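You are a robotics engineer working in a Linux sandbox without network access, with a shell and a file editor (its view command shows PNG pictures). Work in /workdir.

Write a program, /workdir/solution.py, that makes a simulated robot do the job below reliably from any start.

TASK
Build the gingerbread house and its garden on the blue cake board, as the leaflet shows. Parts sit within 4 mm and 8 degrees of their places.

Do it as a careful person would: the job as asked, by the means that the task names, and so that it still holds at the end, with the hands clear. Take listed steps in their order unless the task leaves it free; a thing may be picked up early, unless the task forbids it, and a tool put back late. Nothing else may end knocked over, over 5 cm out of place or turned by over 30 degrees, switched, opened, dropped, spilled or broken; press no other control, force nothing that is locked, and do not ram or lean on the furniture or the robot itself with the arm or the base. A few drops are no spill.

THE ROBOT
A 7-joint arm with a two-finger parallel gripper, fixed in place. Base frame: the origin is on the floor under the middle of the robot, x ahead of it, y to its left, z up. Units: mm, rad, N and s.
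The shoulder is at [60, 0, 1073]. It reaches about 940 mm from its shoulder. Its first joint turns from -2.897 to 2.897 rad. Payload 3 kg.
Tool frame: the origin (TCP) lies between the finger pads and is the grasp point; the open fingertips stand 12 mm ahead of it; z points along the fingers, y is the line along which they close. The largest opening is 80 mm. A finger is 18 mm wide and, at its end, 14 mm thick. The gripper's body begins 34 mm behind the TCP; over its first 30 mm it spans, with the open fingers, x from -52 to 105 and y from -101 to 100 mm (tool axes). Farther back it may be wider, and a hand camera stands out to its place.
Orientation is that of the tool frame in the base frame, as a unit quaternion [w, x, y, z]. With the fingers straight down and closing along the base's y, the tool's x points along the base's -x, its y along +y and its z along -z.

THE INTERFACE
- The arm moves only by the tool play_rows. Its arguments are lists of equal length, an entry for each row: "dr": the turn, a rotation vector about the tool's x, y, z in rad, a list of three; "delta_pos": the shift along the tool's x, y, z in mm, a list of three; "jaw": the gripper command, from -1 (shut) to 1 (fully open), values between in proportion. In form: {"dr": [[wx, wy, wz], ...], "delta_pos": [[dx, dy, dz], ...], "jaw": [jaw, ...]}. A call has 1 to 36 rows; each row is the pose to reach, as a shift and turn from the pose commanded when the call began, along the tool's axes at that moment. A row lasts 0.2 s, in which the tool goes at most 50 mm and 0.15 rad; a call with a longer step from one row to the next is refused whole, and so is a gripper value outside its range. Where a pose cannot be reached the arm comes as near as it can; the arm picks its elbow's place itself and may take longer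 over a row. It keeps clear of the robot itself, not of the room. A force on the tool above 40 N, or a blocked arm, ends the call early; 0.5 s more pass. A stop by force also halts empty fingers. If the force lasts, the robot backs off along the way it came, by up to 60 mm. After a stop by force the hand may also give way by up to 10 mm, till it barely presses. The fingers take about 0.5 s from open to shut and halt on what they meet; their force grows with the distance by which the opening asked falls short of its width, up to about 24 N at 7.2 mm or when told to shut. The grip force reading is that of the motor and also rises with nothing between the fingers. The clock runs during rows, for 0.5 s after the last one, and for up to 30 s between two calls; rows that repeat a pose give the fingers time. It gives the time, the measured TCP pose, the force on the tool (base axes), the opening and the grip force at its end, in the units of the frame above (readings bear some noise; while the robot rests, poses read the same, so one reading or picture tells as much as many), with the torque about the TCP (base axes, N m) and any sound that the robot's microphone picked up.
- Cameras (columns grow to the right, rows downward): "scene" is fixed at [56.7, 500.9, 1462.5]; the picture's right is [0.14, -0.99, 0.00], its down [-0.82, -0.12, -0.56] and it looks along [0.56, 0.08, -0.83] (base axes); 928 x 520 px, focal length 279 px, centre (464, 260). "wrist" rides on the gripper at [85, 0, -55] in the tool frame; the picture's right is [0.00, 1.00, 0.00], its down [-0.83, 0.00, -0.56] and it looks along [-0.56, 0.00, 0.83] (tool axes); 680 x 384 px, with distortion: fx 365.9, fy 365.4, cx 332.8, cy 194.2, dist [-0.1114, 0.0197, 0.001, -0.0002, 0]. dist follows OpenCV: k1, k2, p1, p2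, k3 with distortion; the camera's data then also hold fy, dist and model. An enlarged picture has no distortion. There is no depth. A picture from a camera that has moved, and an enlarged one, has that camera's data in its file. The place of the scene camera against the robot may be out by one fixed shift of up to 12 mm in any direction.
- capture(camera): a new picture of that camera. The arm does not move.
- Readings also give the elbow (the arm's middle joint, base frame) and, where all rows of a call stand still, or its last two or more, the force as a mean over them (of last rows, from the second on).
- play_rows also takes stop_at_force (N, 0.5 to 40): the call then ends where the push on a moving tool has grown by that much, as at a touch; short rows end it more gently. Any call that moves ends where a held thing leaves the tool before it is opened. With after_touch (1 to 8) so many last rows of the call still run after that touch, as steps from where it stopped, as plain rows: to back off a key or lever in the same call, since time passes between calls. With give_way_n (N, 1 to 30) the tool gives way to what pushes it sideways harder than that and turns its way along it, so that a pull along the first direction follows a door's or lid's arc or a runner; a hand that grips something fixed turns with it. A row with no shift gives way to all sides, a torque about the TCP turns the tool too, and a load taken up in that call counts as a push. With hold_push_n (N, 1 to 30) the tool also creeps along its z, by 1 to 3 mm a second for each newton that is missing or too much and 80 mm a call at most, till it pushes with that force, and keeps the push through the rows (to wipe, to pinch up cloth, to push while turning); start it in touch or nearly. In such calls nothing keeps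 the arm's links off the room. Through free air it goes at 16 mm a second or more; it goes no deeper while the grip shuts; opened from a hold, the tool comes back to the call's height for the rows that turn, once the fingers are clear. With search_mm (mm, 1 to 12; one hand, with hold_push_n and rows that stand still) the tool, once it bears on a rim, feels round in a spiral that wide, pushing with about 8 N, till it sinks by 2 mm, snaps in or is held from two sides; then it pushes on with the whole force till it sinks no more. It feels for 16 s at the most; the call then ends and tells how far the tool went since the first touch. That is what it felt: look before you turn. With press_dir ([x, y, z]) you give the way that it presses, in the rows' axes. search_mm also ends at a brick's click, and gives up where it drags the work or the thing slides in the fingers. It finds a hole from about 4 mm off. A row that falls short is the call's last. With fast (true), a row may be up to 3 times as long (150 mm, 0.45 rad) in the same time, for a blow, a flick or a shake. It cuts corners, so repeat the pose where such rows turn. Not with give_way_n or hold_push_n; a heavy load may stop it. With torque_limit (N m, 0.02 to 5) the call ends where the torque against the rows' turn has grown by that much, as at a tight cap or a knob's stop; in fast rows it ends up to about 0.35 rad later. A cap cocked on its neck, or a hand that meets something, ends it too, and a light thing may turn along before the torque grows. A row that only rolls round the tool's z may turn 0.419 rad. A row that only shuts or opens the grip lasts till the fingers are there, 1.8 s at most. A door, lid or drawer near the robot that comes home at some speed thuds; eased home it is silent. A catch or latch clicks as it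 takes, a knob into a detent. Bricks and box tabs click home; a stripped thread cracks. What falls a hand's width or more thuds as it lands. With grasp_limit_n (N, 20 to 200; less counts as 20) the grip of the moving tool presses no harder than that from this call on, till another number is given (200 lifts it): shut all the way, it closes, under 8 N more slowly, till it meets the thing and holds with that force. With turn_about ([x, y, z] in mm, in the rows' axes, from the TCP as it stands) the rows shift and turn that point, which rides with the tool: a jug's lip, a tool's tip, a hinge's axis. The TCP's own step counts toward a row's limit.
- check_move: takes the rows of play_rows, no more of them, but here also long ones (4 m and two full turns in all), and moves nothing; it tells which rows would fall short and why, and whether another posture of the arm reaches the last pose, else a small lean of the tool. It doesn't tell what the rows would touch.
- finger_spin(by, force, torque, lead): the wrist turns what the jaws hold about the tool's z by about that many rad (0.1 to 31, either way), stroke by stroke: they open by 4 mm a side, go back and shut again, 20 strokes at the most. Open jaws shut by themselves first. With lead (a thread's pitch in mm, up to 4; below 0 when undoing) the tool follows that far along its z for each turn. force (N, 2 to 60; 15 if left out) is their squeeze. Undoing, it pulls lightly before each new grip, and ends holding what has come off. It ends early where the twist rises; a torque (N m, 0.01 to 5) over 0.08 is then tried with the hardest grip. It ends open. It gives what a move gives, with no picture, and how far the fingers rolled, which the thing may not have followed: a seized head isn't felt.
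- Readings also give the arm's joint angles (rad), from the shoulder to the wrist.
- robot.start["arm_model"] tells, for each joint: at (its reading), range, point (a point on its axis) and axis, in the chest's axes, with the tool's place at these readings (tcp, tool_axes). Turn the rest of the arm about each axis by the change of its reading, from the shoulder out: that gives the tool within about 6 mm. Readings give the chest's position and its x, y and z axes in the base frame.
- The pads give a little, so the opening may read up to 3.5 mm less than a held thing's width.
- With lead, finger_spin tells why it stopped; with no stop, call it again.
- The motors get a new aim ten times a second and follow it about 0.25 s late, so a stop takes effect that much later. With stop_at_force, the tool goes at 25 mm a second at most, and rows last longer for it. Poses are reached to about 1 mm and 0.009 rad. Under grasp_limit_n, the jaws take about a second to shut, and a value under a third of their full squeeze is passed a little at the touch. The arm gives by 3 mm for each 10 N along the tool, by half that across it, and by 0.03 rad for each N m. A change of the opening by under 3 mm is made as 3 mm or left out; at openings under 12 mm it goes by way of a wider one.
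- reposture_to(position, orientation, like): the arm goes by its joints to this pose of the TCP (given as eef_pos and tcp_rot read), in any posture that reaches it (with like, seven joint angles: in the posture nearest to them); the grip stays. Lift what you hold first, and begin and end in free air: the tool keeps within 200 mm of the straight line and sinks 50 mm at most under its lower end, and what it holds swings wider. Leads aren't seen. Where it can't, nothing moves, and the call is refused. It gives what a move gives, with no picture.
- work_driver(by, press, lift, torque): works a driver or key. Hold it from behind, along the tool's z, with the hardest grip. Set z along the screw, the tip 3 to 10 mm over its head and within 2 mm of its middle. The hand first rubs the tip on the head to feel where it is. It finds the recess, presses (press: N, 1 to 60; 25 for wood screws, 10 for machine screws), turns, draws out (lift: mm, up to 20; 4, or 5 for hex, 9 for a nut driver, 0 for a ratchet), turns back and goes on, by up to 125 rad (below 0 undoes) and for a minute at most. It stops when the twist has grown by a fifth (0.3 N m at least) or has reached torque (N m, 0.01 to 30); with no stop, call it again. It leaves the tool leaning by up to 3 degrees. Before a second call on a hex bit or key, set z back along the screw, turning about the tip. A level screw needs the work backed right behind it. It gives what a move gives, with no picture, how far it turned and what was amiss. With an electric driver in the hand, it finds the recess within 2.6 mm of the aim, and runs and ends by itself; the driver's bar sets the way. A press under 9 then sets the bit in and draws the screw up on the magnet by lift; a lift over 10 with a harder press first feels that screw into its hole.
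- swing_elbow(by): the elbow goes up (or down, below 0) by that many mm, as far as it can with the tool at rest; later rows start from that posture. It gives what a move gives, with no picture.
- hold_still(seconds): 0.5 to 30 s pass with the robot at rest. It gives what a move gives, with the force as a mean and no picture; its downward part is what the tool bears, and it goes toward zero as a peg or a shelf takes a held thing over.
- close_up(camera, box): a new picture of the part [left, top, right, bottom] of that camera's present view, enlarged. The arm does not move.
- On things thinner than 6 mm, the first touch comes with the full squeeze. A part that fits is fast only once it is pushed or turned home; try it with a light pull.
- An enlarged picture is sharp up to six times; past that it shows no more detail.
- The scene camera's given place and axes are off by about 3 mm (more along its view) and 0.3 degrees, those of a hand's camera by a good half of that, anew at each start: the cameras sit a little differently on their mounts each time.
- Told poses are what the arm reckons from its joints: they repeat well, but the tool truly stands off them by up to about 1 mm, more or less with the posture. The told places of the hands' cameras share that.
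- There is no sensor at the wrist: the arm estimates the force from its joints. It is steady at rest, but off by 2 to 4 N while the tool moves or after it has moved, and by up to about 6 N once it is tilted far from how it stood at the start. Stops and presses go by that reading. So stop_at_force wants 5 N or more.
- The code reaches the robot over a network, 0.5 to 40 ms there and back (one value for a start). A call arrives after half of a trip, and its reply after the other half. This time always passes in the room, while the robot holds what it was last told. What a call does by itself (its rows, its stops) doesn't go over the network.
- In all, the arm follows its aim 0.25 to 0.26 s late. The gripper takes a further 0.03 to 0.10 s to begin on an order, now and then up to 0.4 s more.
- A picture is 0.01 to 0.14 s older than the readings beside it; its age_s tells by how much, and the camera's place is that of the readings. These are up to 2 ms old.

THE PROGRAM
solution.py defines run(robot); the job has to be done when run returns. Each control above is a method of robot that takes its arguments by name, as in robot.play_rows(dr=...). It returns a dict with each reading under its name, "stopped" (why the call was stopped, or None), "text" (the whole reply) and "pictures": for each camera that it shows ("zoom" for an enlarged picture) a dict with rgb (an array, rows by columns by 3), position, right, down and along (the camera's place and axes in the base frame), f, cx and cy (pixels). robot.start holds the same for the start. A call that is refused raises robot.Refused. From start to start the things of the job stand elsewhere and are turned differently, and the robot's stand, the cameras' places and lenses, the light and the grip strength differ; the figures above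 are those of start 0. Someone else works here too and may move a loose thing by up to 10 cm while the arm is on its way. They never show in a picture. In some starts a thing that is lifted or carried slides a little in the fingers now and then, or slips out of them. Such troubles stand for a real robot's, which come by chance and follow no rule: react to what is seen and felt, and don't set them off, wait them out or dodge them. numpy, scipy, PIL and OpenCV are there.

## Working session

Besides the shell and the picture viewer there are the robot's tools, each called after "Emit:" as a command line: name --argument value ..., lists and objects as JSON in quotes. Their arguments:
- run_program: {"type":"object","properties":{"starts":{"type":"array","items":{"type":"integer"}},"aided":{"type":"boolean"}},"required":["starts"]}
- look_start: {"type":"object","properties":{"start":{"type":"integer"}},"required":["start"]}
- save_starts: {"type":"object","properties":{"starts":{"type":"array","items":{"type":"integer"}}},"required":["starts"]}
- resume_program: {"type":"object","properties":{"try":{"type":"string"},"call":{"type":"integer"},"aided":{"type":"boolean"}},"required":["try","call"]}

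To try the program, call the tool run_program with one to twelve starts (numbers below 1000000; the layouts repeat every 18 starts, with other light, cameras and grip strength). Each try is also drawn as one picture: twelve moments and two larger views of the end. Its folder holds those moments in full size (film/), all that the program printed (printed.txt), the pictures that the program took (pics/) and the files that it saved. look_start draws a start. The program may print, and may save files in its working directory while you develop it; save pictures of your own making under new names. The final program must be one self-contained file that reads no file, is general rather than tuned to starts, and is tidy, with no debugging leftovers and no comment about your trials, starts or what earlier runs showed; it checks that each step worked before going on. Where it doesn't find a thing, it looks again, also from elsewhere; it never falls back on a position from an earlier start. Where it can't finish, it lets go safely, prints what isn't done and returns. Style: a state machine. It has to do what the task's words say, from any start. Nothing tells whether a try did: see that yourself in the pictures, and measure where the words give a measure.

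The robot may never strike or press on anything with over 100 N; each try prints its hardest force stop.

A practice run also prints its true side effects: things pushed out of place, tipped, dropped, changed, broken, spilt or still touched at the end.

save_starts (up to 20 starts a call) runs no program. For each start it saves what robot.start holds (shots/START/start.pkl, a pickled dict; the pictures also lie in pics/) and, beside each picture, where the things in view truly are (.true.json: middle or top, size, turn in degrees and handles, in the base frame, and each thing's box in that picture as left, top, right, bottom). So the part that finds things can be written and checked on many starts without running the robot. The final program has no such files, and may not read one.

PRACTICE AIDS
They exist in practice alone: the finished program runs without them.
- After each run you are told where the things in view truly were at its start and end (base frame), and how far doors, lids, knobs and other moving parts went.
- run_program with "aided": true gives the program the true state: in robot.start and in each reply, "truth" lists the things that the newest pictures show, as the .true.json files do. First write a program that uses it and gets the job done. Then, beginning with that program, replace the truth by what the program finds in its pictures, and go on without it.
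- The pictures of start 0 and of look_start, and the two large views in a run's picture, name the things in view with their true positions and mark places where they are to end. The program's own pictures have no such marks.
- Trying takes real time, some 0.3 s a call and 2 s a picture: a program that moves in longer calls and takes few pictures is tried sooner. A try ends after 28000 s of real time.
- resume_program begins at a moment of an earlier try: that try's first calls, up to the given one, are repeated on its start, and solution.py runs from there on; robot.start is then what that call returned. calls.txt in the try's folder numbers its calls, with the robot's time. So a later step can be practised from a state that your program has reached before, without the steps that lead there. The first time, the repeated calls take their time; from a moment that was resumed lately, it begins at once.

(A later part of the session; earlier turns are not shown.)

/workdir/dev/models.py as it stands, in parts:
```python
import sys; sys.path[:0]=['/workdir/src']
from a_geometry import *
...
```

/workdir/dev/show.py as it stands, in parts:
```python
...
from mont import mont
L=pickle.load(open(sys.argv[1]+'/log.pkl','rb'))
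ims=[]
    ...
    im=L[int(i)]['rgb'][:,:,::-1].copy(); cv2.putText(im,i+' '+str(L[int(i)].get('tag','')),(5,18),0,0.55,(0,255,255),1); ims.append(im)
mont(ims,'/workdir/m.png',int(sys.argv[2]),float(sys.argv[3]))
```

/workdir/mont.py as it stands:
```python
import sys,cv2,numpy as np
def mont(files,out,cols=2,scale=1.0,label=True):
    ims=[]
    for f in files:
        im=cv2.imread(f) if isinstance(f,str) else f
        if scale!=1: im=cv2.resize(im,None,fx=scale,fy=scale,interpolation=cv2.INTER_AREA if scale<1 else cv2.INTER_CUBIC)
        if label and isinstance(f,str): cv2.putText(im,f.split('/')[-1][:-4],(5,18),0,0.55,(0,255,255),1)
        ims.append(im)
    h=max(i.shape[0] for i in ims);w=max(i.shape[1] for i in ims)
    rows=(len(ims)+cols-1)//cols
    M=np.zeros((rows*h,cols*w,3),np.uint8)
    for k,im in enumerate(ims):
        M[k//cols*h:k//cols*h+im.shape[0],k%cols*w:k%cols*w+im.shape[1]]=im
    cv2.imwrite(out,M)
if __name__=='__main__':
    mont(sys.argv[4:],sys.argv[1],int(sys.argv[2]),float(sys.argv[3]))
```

Emit:
run_program --starts '[0,1,2,3,4,5,6,7,8]' --aided true

```text
start 0: the program ran to its end; ended at 31 s after 27 calls; force stops 0; side effects: none; picture: runs/009_start0/film.png
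truly, at the start (base frame, mm): cake board middle [362.0, 427.0, 754.0], turned -51.0 degrees; gingerbread gable middle [189.0, 648.0, 802.0], turned -45.0 degrees; gingerbread wall middle [98.0, 665.0, 779.0], turned -45.0 degrees; gingerbread roof middle [551.0, 262.0, 757.0], turned -43.0 degrees; dark tree biscuit middle [6.0, 607.0, 785.0], turned -45.0 degrees; pale tree biscuit middle [43.0, 644.0, 789.0], turned -45.0 degrees; fence wafer middle [-32.0, 569.0, 767.0], turned -45.0 degrees; candy stick middle [124.0, 488.0, 778.0], turned -45.0 degrees; gingerbread gable middle [198.0, 714.0, 802.0], turned -45.0 degrees; gingerbread wall middle [177.0, 585.0, 779.0], turned -45.0 degrees; gingerbread roof middle [631.0, 187.0, 757.0], turned -43.0 degrees; dark tree biscuit middle [69.0, 543.0, 785.0], turned -45.0 degrees; pale tree biscuit middle [107.0, 581.0, 789.0], turned -45.0 degrees; fence wafer middle [32.0, 506.0, 767.0], turned -45.0 degrees; candy stick middle [162.0, 525.0, 778.0], turned -45.0 degrees; chocolate door middle [87.0, 450.0, 773.0], turned -45.0 degrees
truly, at the end (base frame, mm): cake board middle [362.0, 427.0, 754.0], turned -51.0 degrees; gingerbread gable middle [189.0, 648.0, 802.0], turned -45.0 degrees; gingerbread wall middle [98.0, 665.0, 779.0], turned -45.0 degrees; gingerbread roof middle [551.0, 262.0, 757.0], turned -43.0 degrees; dark tree biscuit middle [6.0, 607.0, 785.0], turned -45.0 degrees; pale tree biscuit middle [43.0, 644.0, 789.0], turned -45.0 degrees; fence wafer middle [-32.0, 569.0, 767.0], turned -45.0 degrees; candy stick middle [124.0, 488.0, 778.0], turned -45.0 degrees; gingerbread gable middle [198.0, 714.0, 802.0], turned -45.0 degrees; gingerbread wall middle [177.0, 585.0, 779.0], turned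 -45.0 degrees; gingerbread roof middle [631.0, 187.0, 757.0], turned -43.0 degrees; dark tree biscuit middle [69.0, 543.0, 785.0], turned -45.0 degrees; pale tree biscuit middle [107.0, 581.0, 789.0], turned -45.0 degrees; fence wafer middle [32.0, 506.0, 767.0], turned -45.0 degrees; candy stick middle [162.0, 525.0, 778.0], turned -45.0 degrees; chocolate door middle [87.0, 450.0, 773.0], turned -45.0 degrees

start 1: the program ran to its end; ended at 33 s after 27 calls; force stops 0; side effects: none; picture: runs/009_start1/film.png
truly, at the start (base frame, mm): cake board middle [573.0, 422.0, 754.0], turned -43.0 degrees; gingerbread gable middle [399.0, 647.0, 802.0], turned -44.0 degrees; gingerbread wall middle [308.0, 661.0, 779.0], turned -44.0 degrees; gingerbread roof middle [779.0, 256.0, 757.0], turned -52.0 degrees; dark tree biscuit middle [217.0, 601.0, 785.0], turned -44.0 degrees; pale tree biscuit middle [254.0, 640.0, 789.0], turned -44.0 degrees; fence wafer middle [180.0, 563.0, 767.0], turned -44.0 degrees; candy stick middle [339.0, 485.0, 778.0], turned -44.0 degrees; gingerbread gable middle [407.0, 713.0, 802.0], turned -44.0 degrees; gingerbread wall middle [389.0, 584.0, 779.0], turned -44.0 degrees; gingerbread roof middle [847.0, 170.0, 757.0], turned -52.0 degrees; dark tree biscuit middle [282.0, 539.0, 785.0], turned -44.0 degrees; pale tree biscuit middle [319.0, 577.0, 789.0], turned -44.0 degrees; fence wafer middle [246.0, 501.0, 767.0], turned -44.0 degrees; candy stick middle [375.0, 524.0, 778.0], turned -44.0 degrees; chocolate door middle [302.0, 447.0, 773.0], turned -44.0 degrees
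truly, at the end (base frame, mm): cake board middle [573.0, 422.0, 754.0], turned -43.0 degrees; gingerbread gable middle [399.0, 647.0, 802.0], turned -44.0 degrees; gingerbread wall middle [308.0, 661.0, 779.0], turned -44.0 degrees; gingerbread roof middle [779.0, 256.0, 757.0], turned -52.0 degrees; dark tree biscuit middle [217.0, 601.0, 785.0], turned -44.0 degrees; pale tree biscuit middle [254.0, 640.0, 789.0], turned -44.0 degrees; fence wafer middle [180.0, 563.0, 767.0], turned -44.0 degrees; candy stick middle [339.0, 485.0, 778.0], turned -44.0 degrees; gingerbread gable middle [407.0, 713.0, 802.0], turned -44.0 degrees; gingerbread wall middle [389.0, 584.0, 779.0], turned -44.0 degrees; gingerbread roof middle [847.0, 170.0, 757.0], turned -52.0 degrees; dark tree biscuit middle [282.0, 539.0, 785.0], turned -44.0 degrees; pale tree biscuit middle [319.0, 577.0, 789.0], turned -44.0 degrees; fence wafer middle [246.0, 501.0, 767.0], turned -44.0 degrees; candy stick middle [375.0, 524.0, 778.0], turned -44.0 degrees; chocolate door middle [302.0, 447.0, 773.0], turned -44.0 degrees

start 2: the program ran to its end; ended at 32 s after 27 calls; force stops 0; side effects: none; picture: runs/009_start2/film.png
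truly, at the start (base frame, mm): cake board middle [502.0, 350.0, 754.0], turned -53.0 degrees; gingerbread gable middle [330.0, 578.0, 802.0], turned -48.0 degrees; gingerbread wall middle [239.0, 598.0, 779.0], turned -48.0 degrees; gingerbread roof middle [718.0, 219.0, 757.0], turned -43.0 degrees; dark tree biscuit middle [145.0, 544.0, 785.0], turned -48.0 degrees; pale tree biscuit middle [184.0, 580.0, 789.0], turned -48.0 degrees; fence wafer middle [106.0, 508.0, 767.0], turned -48.0 degrees; candy stick middle [259.0, 420.0, 778.0], turned -48.0 degrees; gingerbread gable middle [342.0, 643.0, 802.0], turned -48.0 degrees; gingerbread wall middle [315.0, 515.0, 779.0], turned -48.0 degrees; gingerbread roof middle [798.0, 144.0, 757.0], turned -43.0 degrees; dark tree biscuit middle [206.0, 478.0, 785.0], turned -48.0 degrees; pale tree biscuit middle [245.0, 513.0, 789.0], turned -48.0 degrees; fence wafer middle [167.0, 442.0, 767.0], turned -48.0 degrees; candy stick middle [298.0, 456.0, 778.0], turned -48.0 degrees; chocolate door middle [219.0, 384.0, 773.0], turned -48.0 degrees
truly, at the end (base frame, mm): cake board middle [502.0, 350.0, 754.0], turned -53.0 degrees; gingerbread gable middle [330.0, 578.0, 802.0], turned -48.0 degrees; gingerbread wall middle [239.0, 598.0, 779.0], turned -48.0 degrees; gingerbread roof middle [718.0, 219.0, 757.0], turned -43.0 degrees; dark tree biscuit middle [145.0, 544.0, 785.0], turned -48.0 degrees; pale tree biscuit middle [184.0, 580.0, 789.0], turned -48.0 degrees; fence wafer middle [106.0, 508.0, 767.0], turned -48.0 degrees; candy stick middle [259.0, 420.0, 778.0], turned -48.0 degrees; gingerbread gable middle [342.0, 643.0, 802.0], turned -48.0 degrees; gingerbread wall middle [315.0, 515.0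, 779.0], turned -48.0 degrees; gingerbread roof middle [798.0, 144.0, 757.0], turned -43.0 degrees; dark tree biscuit middle [206.0, 478.0, 785.0], turned -48.0 degrees; pale tree biscuit middle [245.0, 513.0, 789.0], turned -48.0 degrees; fence wafer middle [167.0, 442.0, 767.0], turned -48.0 degrees; candy stick middle [298.0, 456.0, 778.0], turned -48.0 degrees; chocolate door middle [219.0, 384.0, 773.0], turned -48.0 degrees

start 3: the program ran to its end; ended at 31 s after 27 calls; force stops 0; side effects: none; picture: runs/009_start3/film.png
truly, at the start (base frame, mm): cake board middle [477.0, 347.0, 754.0], turned -44.0 degrees; gingerbread gable middle [325.0, 592.0, 802.0], turned -44.0 degrees; gingerbread wall middle [233.0, 607.0, 779.0], turned -44.0 degrees; gingerbread roof middle [706.0, 198.0, 757.0], turned -50.0 degrees; dark tree biscuit middle [142.0, 548.0, 785.0], turned -44.0 degrees; pale tree biscuit middle [179.0, 586.0, 789.0], turned -44.0 degrees; fence wafer middle [105.0, 510.0, 767.0], turned -44.0 degrees; candy stick middle [263.0, 431.0, 778.0], turned -44.0 degrees; gingerbread gable middle [333.0, 658.0, 802.0], turned -44.0 degrees; gingerbread wall middle [314.0, 529.0, 779.0], turned -44.0 degrees; gingerbread roof middle [777.0, 114.0, 757.0], turned -50.0 degrees; dark tree biscuit middle [207.0, 485.0, 785.0], turned -44.0 degrees; pale tree biscuit middle [244.0, 523.0, 789.0], turned -44.0 degrees; fence wafer middle [170.0, 447.0, 767.0], turned -44.0 degrees; candy stick middle [300.0, 469.0, 778.0], turned -44.0 degrees; chocolate door middle [226.0, 393.0, 773.0], turned -44.0 degrees
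truly, at the end (base frame, mm): cake board middle [477.0, 347.0, 754.0], turned -44.0 degrees; gingerbread gable middle [325.0, 592.0, 802.0], turned -44.0 degrees; gingerbread wall middle [233.0, 607.0, 779.0], turned -44.0 degrees; gingerbread roof middle [706.0, 198.0, 757.0], turned -50.0 degrees; dark tree biscuit middle [142.0, 548.0, 785.0], turned -44.0 degrees; pale tree biscuit middle [179.0, 586.0, 789.0], turned -44.0 degrees; fence wafer middle [105.0, 510.0, 767.0], turned -44.0 degrees; candy stick middle [263.0, 431.0, 778.0], turned -44.0 degrees; gingerbread gable middle [333.0, 658.0, 802.0], turned -44.0 degrees; gingerbread wall middle [314.0, 529.0, 779.0], turned -44.0 degrees; gingerbread roof middle [777.0, 114.0, 757.0], turned -50.0 degrees; dark tree biscuit middle [207.0, 485.0, 785.0], turned -44.0 degrees; pale tree biscuit middle [244.0, 523.0, 789.0], turned -44.0 degrees; fence wafer middle [170.0, 447.0, 767.0], turned -44.0 degrees; candy stick middle [300.0, 469.0, 778.0], turned -44.0 degrees; chocolate door middle [226.0, 393.0, 773.0], turned -44.0 degrees

start 4: the program ran to its end; ended at 31 s after 27 calls; force stops 0; side effects: none; picture: runs/009_start4/film.png
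truly, at the start (base frame, mm): cake board middle [397.0, 374.0, 754.0], turned -44.0 degrees; gingerbread gable middle [260.0, 662.0, 802.0], turned -49.0 degrees; gingerbread wall middle [170.0, 685.0, 779.0], turned -49.0 degrees; gingerbread roof middle [647.0, 283.0, 757.0], turned -43.0 degrees; dark tree biscuit middle [74.0, 634.0, 785.0], turned -49.0 degrees; pale tree biscuit middle [114.0, 668.0, 789.0], turned -49.0 degrees; fence wafer middle [34.0, 599.0, 767.0], turned -49.0 degrees; candy stick middle [185.0, 507.0, 778.0], turned -49.0 degrees; gingerbread gable middle [274.0, 727.0, 802.0], turned -49.0 degrees; gingerbread wall middle [244.0, 600.0, 779.0], turned -49.0 degrees; gingerbread roof middle [727.0, 208.0, 757.0], turned -43.0 degrees; dark tree biscuit middle [133.0, 566.0, 785.0], turned -49.0 degrees; pale tree biscuit middle [173.0, 600.0, 789.0], turned -49.0 degrees; fence wafer middle [93.0, 531.0, 767.0], turned -49.0 degrees; candy stick middle [225.0, 541.0, 778.0], turned -49.0 degrees; chocolate door middle [144.0, 472.0, 773.0], turned -49.0 degrees
truly, at the end (base frame, mm): cake board middle [397.0, 374.0, 754.0], turned -44.0 degrees; gingerbread gable middle [260.0, 662.0, 802.0], turned -49.0 degrees; gingerbread wall middle [170.0, 685.0, 779.0], turned -49.0 degrees; gingerbread roof middle [647.0, 283.0, 757.0], turned -43.0 degrees; dark tree biscuit middle [74.0, 634.0, 785.0], turned -49.0 degrees; pale tree biscuit middle [114.0, 668.0, 789.0], turned -49.0 degrees; fence wafer middle [34.0, 599.0, 767.0], turned -49.0 degrees; candy stick middle [185.0, 507.0, 778.0], turned -49.0 degrees; gingerbread gable middle [274.0, 727.0, 802.0], turned -49.0 degrees; gingerbread wall middle [244.0, 600.0, 779.0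], turned -49.0 degrees; gingerbread roof middle [727.0, 208.0, 757.0], turned -43.0 degrees; dark tree biscuit middle [133.0, 566.0, 785.0], turned -49.0 degrees; pale tree biscuit middle [173.0, 600.0, 789.0], turned -49.0 degrees; fence wafer middle [93.0, 531.0, 767.0], turned -49.0 degrees; candy stick middle [225.0, 541.0, 778.0], turned -49.0 degrees; chocolate door middle [144.0, 472.0, 773.0], turned -49.0 degrees

start 5: the program ran to its end; ended at 31 s after 27 calls; force stops 0; side effects: none; picture: runs/009_start5/film.png
truly, at the start (base frame, mm): cake board middle [506.0, 340.0, 754.0], turned -39.0 degrees; gingerbread gable middle [330.0, 578.0, 802.0], turned -45.0 degrees; gingerbread wall middle [239.0, 594.0, 779.0], turned -45.0 degrees; gingerbread roof middle [710.0, 194.0, 757.0], turned -48.0 degrees; dark tree biscuit middle [147.0, 536.0, 785.0], turned -45.0 degrees; pale tree biscuit middle [185.0, 573.0, 789.0], turned -45.0 degrees; fence wafer middle [110.0, 499.0, 767.0], turned -45.0 degrees; candy stick middle [266.0, 417.0, 778.0], turned -45.0 degrees; gingerbread gable middle [339.0, 643.0, 802.0], turned -45.0 degrees; gingerbread wall middle [318.0, 515.0, 779.0], turned -45.0 degrees; gingerbread roof middle [783.0, 112.0, 757.0], turned -48.0 degrees; dark tree biscuit middle [211.0, 472.0, 785.0], turned -45.0 degrees; pale tree biscuit middle [248.0, 510.0, 789.0], turned -45.0 degrees; fence wafer middle [173.0, 435.0, 767.0], turned -45.0 degrees; candy stick middle [303.0, 455.0, 778.0], turned -45.0 degrees; chocolate door middle [228.0, 380.0, 773.0], turned -45.0 degrees
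truly, at the end (base frame, mm): cake board middle [506.0, 340.0, 754.0], turned -39.0 degrees; gingerbread gable middle [330.0, 578.0, 802.0], turned -45.0 degrees; gingerbread wall middle [239.0, 594.0, 779.0], turned -45.0 degrees; gingerbread roof middle [710.0, 194.0, 757.0], turned -48.0 degrees; dark tree biscuit middle [147.0, 536.0, 785.0], turned -45.0 degrees; pale tree biscuit middle [185.0, 573.0, 789.0], turned -45.0 degrees; fence wafer middle [110.0, 499.0, 767.0], turned -45.0 degrees; candy stick middle [266.0, 417.0, 778.0], turned -45.0 degrees; gingerbread gable middle [339.0, 643.0, 802.0], turned -45.0 degrees; gingerbread wall middle [318.0, 515.0, 779.0], turned -45.0 degrees; gingerbread roof middle [783.0, 112.0, 757.0], turned -48.0 degrees; dark tree biscuit middle [211.0, 472.0, 785.0], turned -45.0 degrees; pale tree biscuit middle [248.0, 510.0, 789.0], turned -45.0 degrees; fence wafer middle [173.0, 435.0, 767.0], turned -45.0 degrees; candy stick middle [303.0, 455.0, 778.0], turned -45.0 degrees; chocolate door middle [228.0, 380.0, 773.0], turned -45.0 degrees

start 6: the program ran to its end; ended at 32 s after 27 calls; force stops 0; side effects: none; picture: runs/009_start6/film.png
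truly, at the start (base frame, mm): cake board middle [476.0, 472.0, 754.0], turned -47.0 degrees; gingerbread gable middle [331.0, 740.0, 802.0], turned -42.0 degrees; gingerbread wall middle [239.0, 751.0, 779.0], turned -42.0 degrees; gingerbread roof middle [708.0, 345.0, 757.0], turned -42.0 degrees; dark tree biscuit middle [151.0, 687.0, 785.0], turned -42.0 degrees; pale tree biscuit middle [186.0, 727.0, 789.0], turned -42.0 degrees; fence wafer middle [115.0, 648.0, 767.0], turned -42.0 degrees; candy stick middle [276.0, 576.0, 778.0], turned -42.0 degrees; gingerbread gable middle [336.0, 806.0, 802.0], turned -42.0 degrees; gingerbread wall middle [323.0, 676.0, 779.0], turned -42.0 degrees; gingerbread roof middle [789.0, 270.0, 757.0], turned -42.0 degrees; dark tree biscuit middle [218.0, 628.0, 785.0], turned -42.0 degrees; pale tree biscuit middle [253.0, 667.0, 789.0], turned -42.0 degrees; fence wafer middle [183.0, 588.0, 767.0], turned -42.0 degrees; candy stick middle [311.0, 615.0, 778.0], turned -42.0 degrees; chocolate door middle [241.0, 536.0, 773.0], turned -42.0 degrees
truly, at the end (base frame, mm): cake board middle [476.0, 472.0, 754.0], turned -47.0 degrees; gingerbread gable middle [331.0, 740.0, 802.0], turned -42.0 degrees; gingerbread wall middle [239.0, 751.0, 779.0], turned -42.0 degrees; gingerbread roof middle [708.0, 345.0, 757.0], turned -42.0 degrees; dark tree biscuit middle [151.0, 687.0, 785.0], turned -42.0 degrees; pale tree biscuit middle [186.0, 727.0, 789.0], turned -42.0 degrees; fence wafer middle [115.0, 648.0, 767.0], turned -42.0 degrees; candy stick middle [276.0, 576.0, 778.0], turned -42.0 degrees; gingerbread gable middle [336.0, 806.0, 802.0], turned -42.0 degrees; gingerbread wall middle [323.0, 676.0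, 779.0], turned -42.0 degrees; gingerbread roof middle [789.0, 270.0, 757.0], turned -42.0 degrees; dark tree biscuit middle [218.0, 628.0, 785.0], turned -42.0 degrees; pale tree biscuit middle [253.0, 667.0, 789.0], turned -42.0 degrees; fence wafer middle [183.0, 588.0, 767.0], turned -42.0 degrees; candy stick middle [311.0, 615.0, 778.0], turned -42.0 degrees; chocolate door middle [241.0, 536.0, 773.0], turned -42.0 degrees

start 7: the program ran to its end; ended at 31 s after 27 calls; force stops 0; side effects: none; picture: runs/009_start7/film.png
truly, at the start (base frame, mm): cake board middle [491.0, 336.0, 754.0], turned -45.0 degrees; gingerbread gable middle [324.0, 587.0, 802.0], turned -49.0 degrees; gingerbread wall middle [234.0, 610.0, 779.0], turned -49.0 degrees; gingerbread roof middle [736.0, 202.0, 757.0], turned -50.0 degrees; dark tree biscuit middle [138.0, 559.0, 785.0], turned -49.0 degrees; pale tree biscuit middle [178.0, 594.0, 789.0], turned -49.0 degrees; fence wafer middle [98.0, 524.0, 767.0], turned -49.0 degrees; candy stick middle [248.0, 432.0, 778.0], turned -49.0 degrees; gingerbread gable middle [338.0, 652.0, 802.0], turned -49.0 degrees; gingerbread wall middle [307.0, 526.0, 779.0], turned -49.0 degrees; gingerbread roof middle [807.0, 118.0, 757.0], turned -50.0 degrees; dark tree biscuit middle [197.0, 491.0, 785.0], turned -49.0 degrees; pale tree biscuit middle [237.0, 526.0, 789.0], turned -49.0 degrees; fence wafer middle [157.0, 456.0, 767.0], turned -49.0 degrees; candy stick middle [288.0, 467.0, 778.0], turned -49.0 degrees; chocolate door middle [208.0, 397.0, 773.0], turned -49.0 degrees
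truly, at the end (base frame, mm): cake board middle [491.0, 336.0, 754.0], turned -45.0 degrees; gingerbread gable middle [324.0, 587.0, 802.0], turned -49.0 degrees; gingerbread wall middle [234.0, 610.0, 779.0], turned -49.0 degrees; gingerbread roof middle [736.0, 202.0, 757.0], turned -50.0 degrees; dark tree biscuit middle [138.0, 559.0, 785.0], turned -49.0 degrees; pale tree biscuit middle [178.0, 594.0, 789.0], turned -49.0 degrees; fence wafer middle [98.0, 524.0, 767.0], turned -49.0 degrees; candy stick middle [248.0, 432.0, 778.0], turned -49.0 degrees; gingerbread gable middle [338.0, 652.0, 802.0], turned -49.0 degrees; gingerbread wall middle [307.0, 526.0, 779.0], turned -49.0 degrees; gingerbread roof middle [807.0, 118.0, 757.0], turned -50.0 degrees; dark tree biscuit middle [197.0, 491.0, 785.0], turned -49.0 degrees; pale tree biscuit middle [237.0, 526.0, 789.0], turned -49.0 degrees; fence wafer middle [157.0, 456.0, 767.0], turned -49.0 degrees; candy stick middle [288.0, 467.0, 778.0], turned -49.0 degrees; chocolate door middle [208.0, 397.0, 773.0], turned -49.0 degrees

start 8: the program ran to its end; ended at 32 s after 27 calls; force stops 0; side effects: none; picture: runs/009_start8/film.png
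truly, at the start (base frame, mm): cake board middle [464.0, 373.0, 754.0], turned 133.0 degrees; gingerbread gable middle [286.0, 636.0, 802.0], turned -38.0 degrees; gingerbread wall middle [194.0, 641.0, 779.0], turned -38.0 degrees; gingerbread roof middle [690.0, 232.0, 757.0], turned -51.0 degrees; dark tree biscuit middle [109.0, 573.0, 785.0], turned -38.0 degrees; pale tree biscuit middle [142.0, 614.0, 789.0], turned -38.0 degrees; fence wafer middle [77.0, 531.0, 767.0], turned -38.0 degrees; candy stick middle [241.0, 469.0, 778.0], turned -38.0 degrees; gingerbread gable middle [288.0, 702.0, 802.0], turned -38.0 degrees; gingerbread wall middle [282.0, 572.0, 779.0], turned -38.0 degrees; gingerbread roof middle [759.0, 146.0, 757.0], turned -51.0 degrees; dark tree biscuit middle [180.0, 517.0, 785.0], turned -38.0 degrees; pale tree biscuit middle [213.0, 559.0, 789.0], turned -38.0 degrees; fence wafer middle [147.0, 475.0, 767.0], turned -38.0 degrees; candy stick middle [274.0, 510.0, 778.0], turned -38.0 degrees; chocolate door middle [209.0, 427.0, 773.0], turned -38.0 degrees
truly, at the end (base frame, mm): cake board middle [464.0, 373.0, 754.0], turned 133.0 degrees; gingerbread gable middle [286.0, 636.0, 802.0], turned -38.0 degrees; gingerbread wall middle [194.0, 641.0, 779.0], turned -38.0 degrees; gingerbread roof middle [690.0, 232.0, 757.0], turned -51.0 degrees; dark tree biscuit middle [109.0, 573.0, 785.0], turned -38.0 degrees; pale tree biscuit middle [142.0, 614.0, 789.0], turned -38.0 degrees; fence wafer middle [77.0, 531.0, 767.0], turned -38.0 degrees; candy stick middle [241.0, 469.0, 778.0], turned -38.0 degrees; gingerbread gable middle [288.0, 702.0, 802.0], turned -38.0 degrees; gingerbread wall middle [282.0, 572.0,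 779.0], turned -38.0 degrees; gingerbread roof middle [759.0, 146.0, 757.0], turned -51.0 degrees; dark tree biscuit middle [180.0, 517.0, 785.0], turned -38.0 degrees; pale tree biscuit middle [213.0, 559.0, 789.0], turned -38.0 degrees; fence wafer middle [147.0, 475.0, 767.0], turned -38.0 degrees; candy stick middle [274.0, 510.0, 778.0], turned -38.0 degrees; chocolate door middle [209.0, 427.0, 773.0], turned -38.0 degrees
```

```bash
cd /workdir; cat > dev/showtag.py <<'E'
import sys,pickle,cv2,numpy as np,glob
sys.path.insert(0,'/workdir')
from mont import mont
# showtag.py cols scale tag[,tag] dirs...
ims=[]
for d in sys.argv[4:]:
    L=pickle.load(open(d+'/log.pkl','rb'))
    for t in sys.argv[3].split(','):
        for p in L:
            if p.get('tag')==t:
                im=p['rgb'][:,:,::-1].copy(); cv2.putText(im,d.split('_')[-1]+' '+t,(5,18),0,0.55,(0,255,255),1); ims.append(im)
mont(ims,'/workdir/m.png',int(sys.argv[1]),float(sys.argv[2]))
E
python3 dev/showtag.py 3 1 leafletz runs/009_start{0,1,2,3,4,5,6,7,8}; cp m.png m0.png; python3 dev/showtag.py 3 0.9 over1,over0,over-1 runs/009_start{0,1,6,8}
```

```text
(no output)
```

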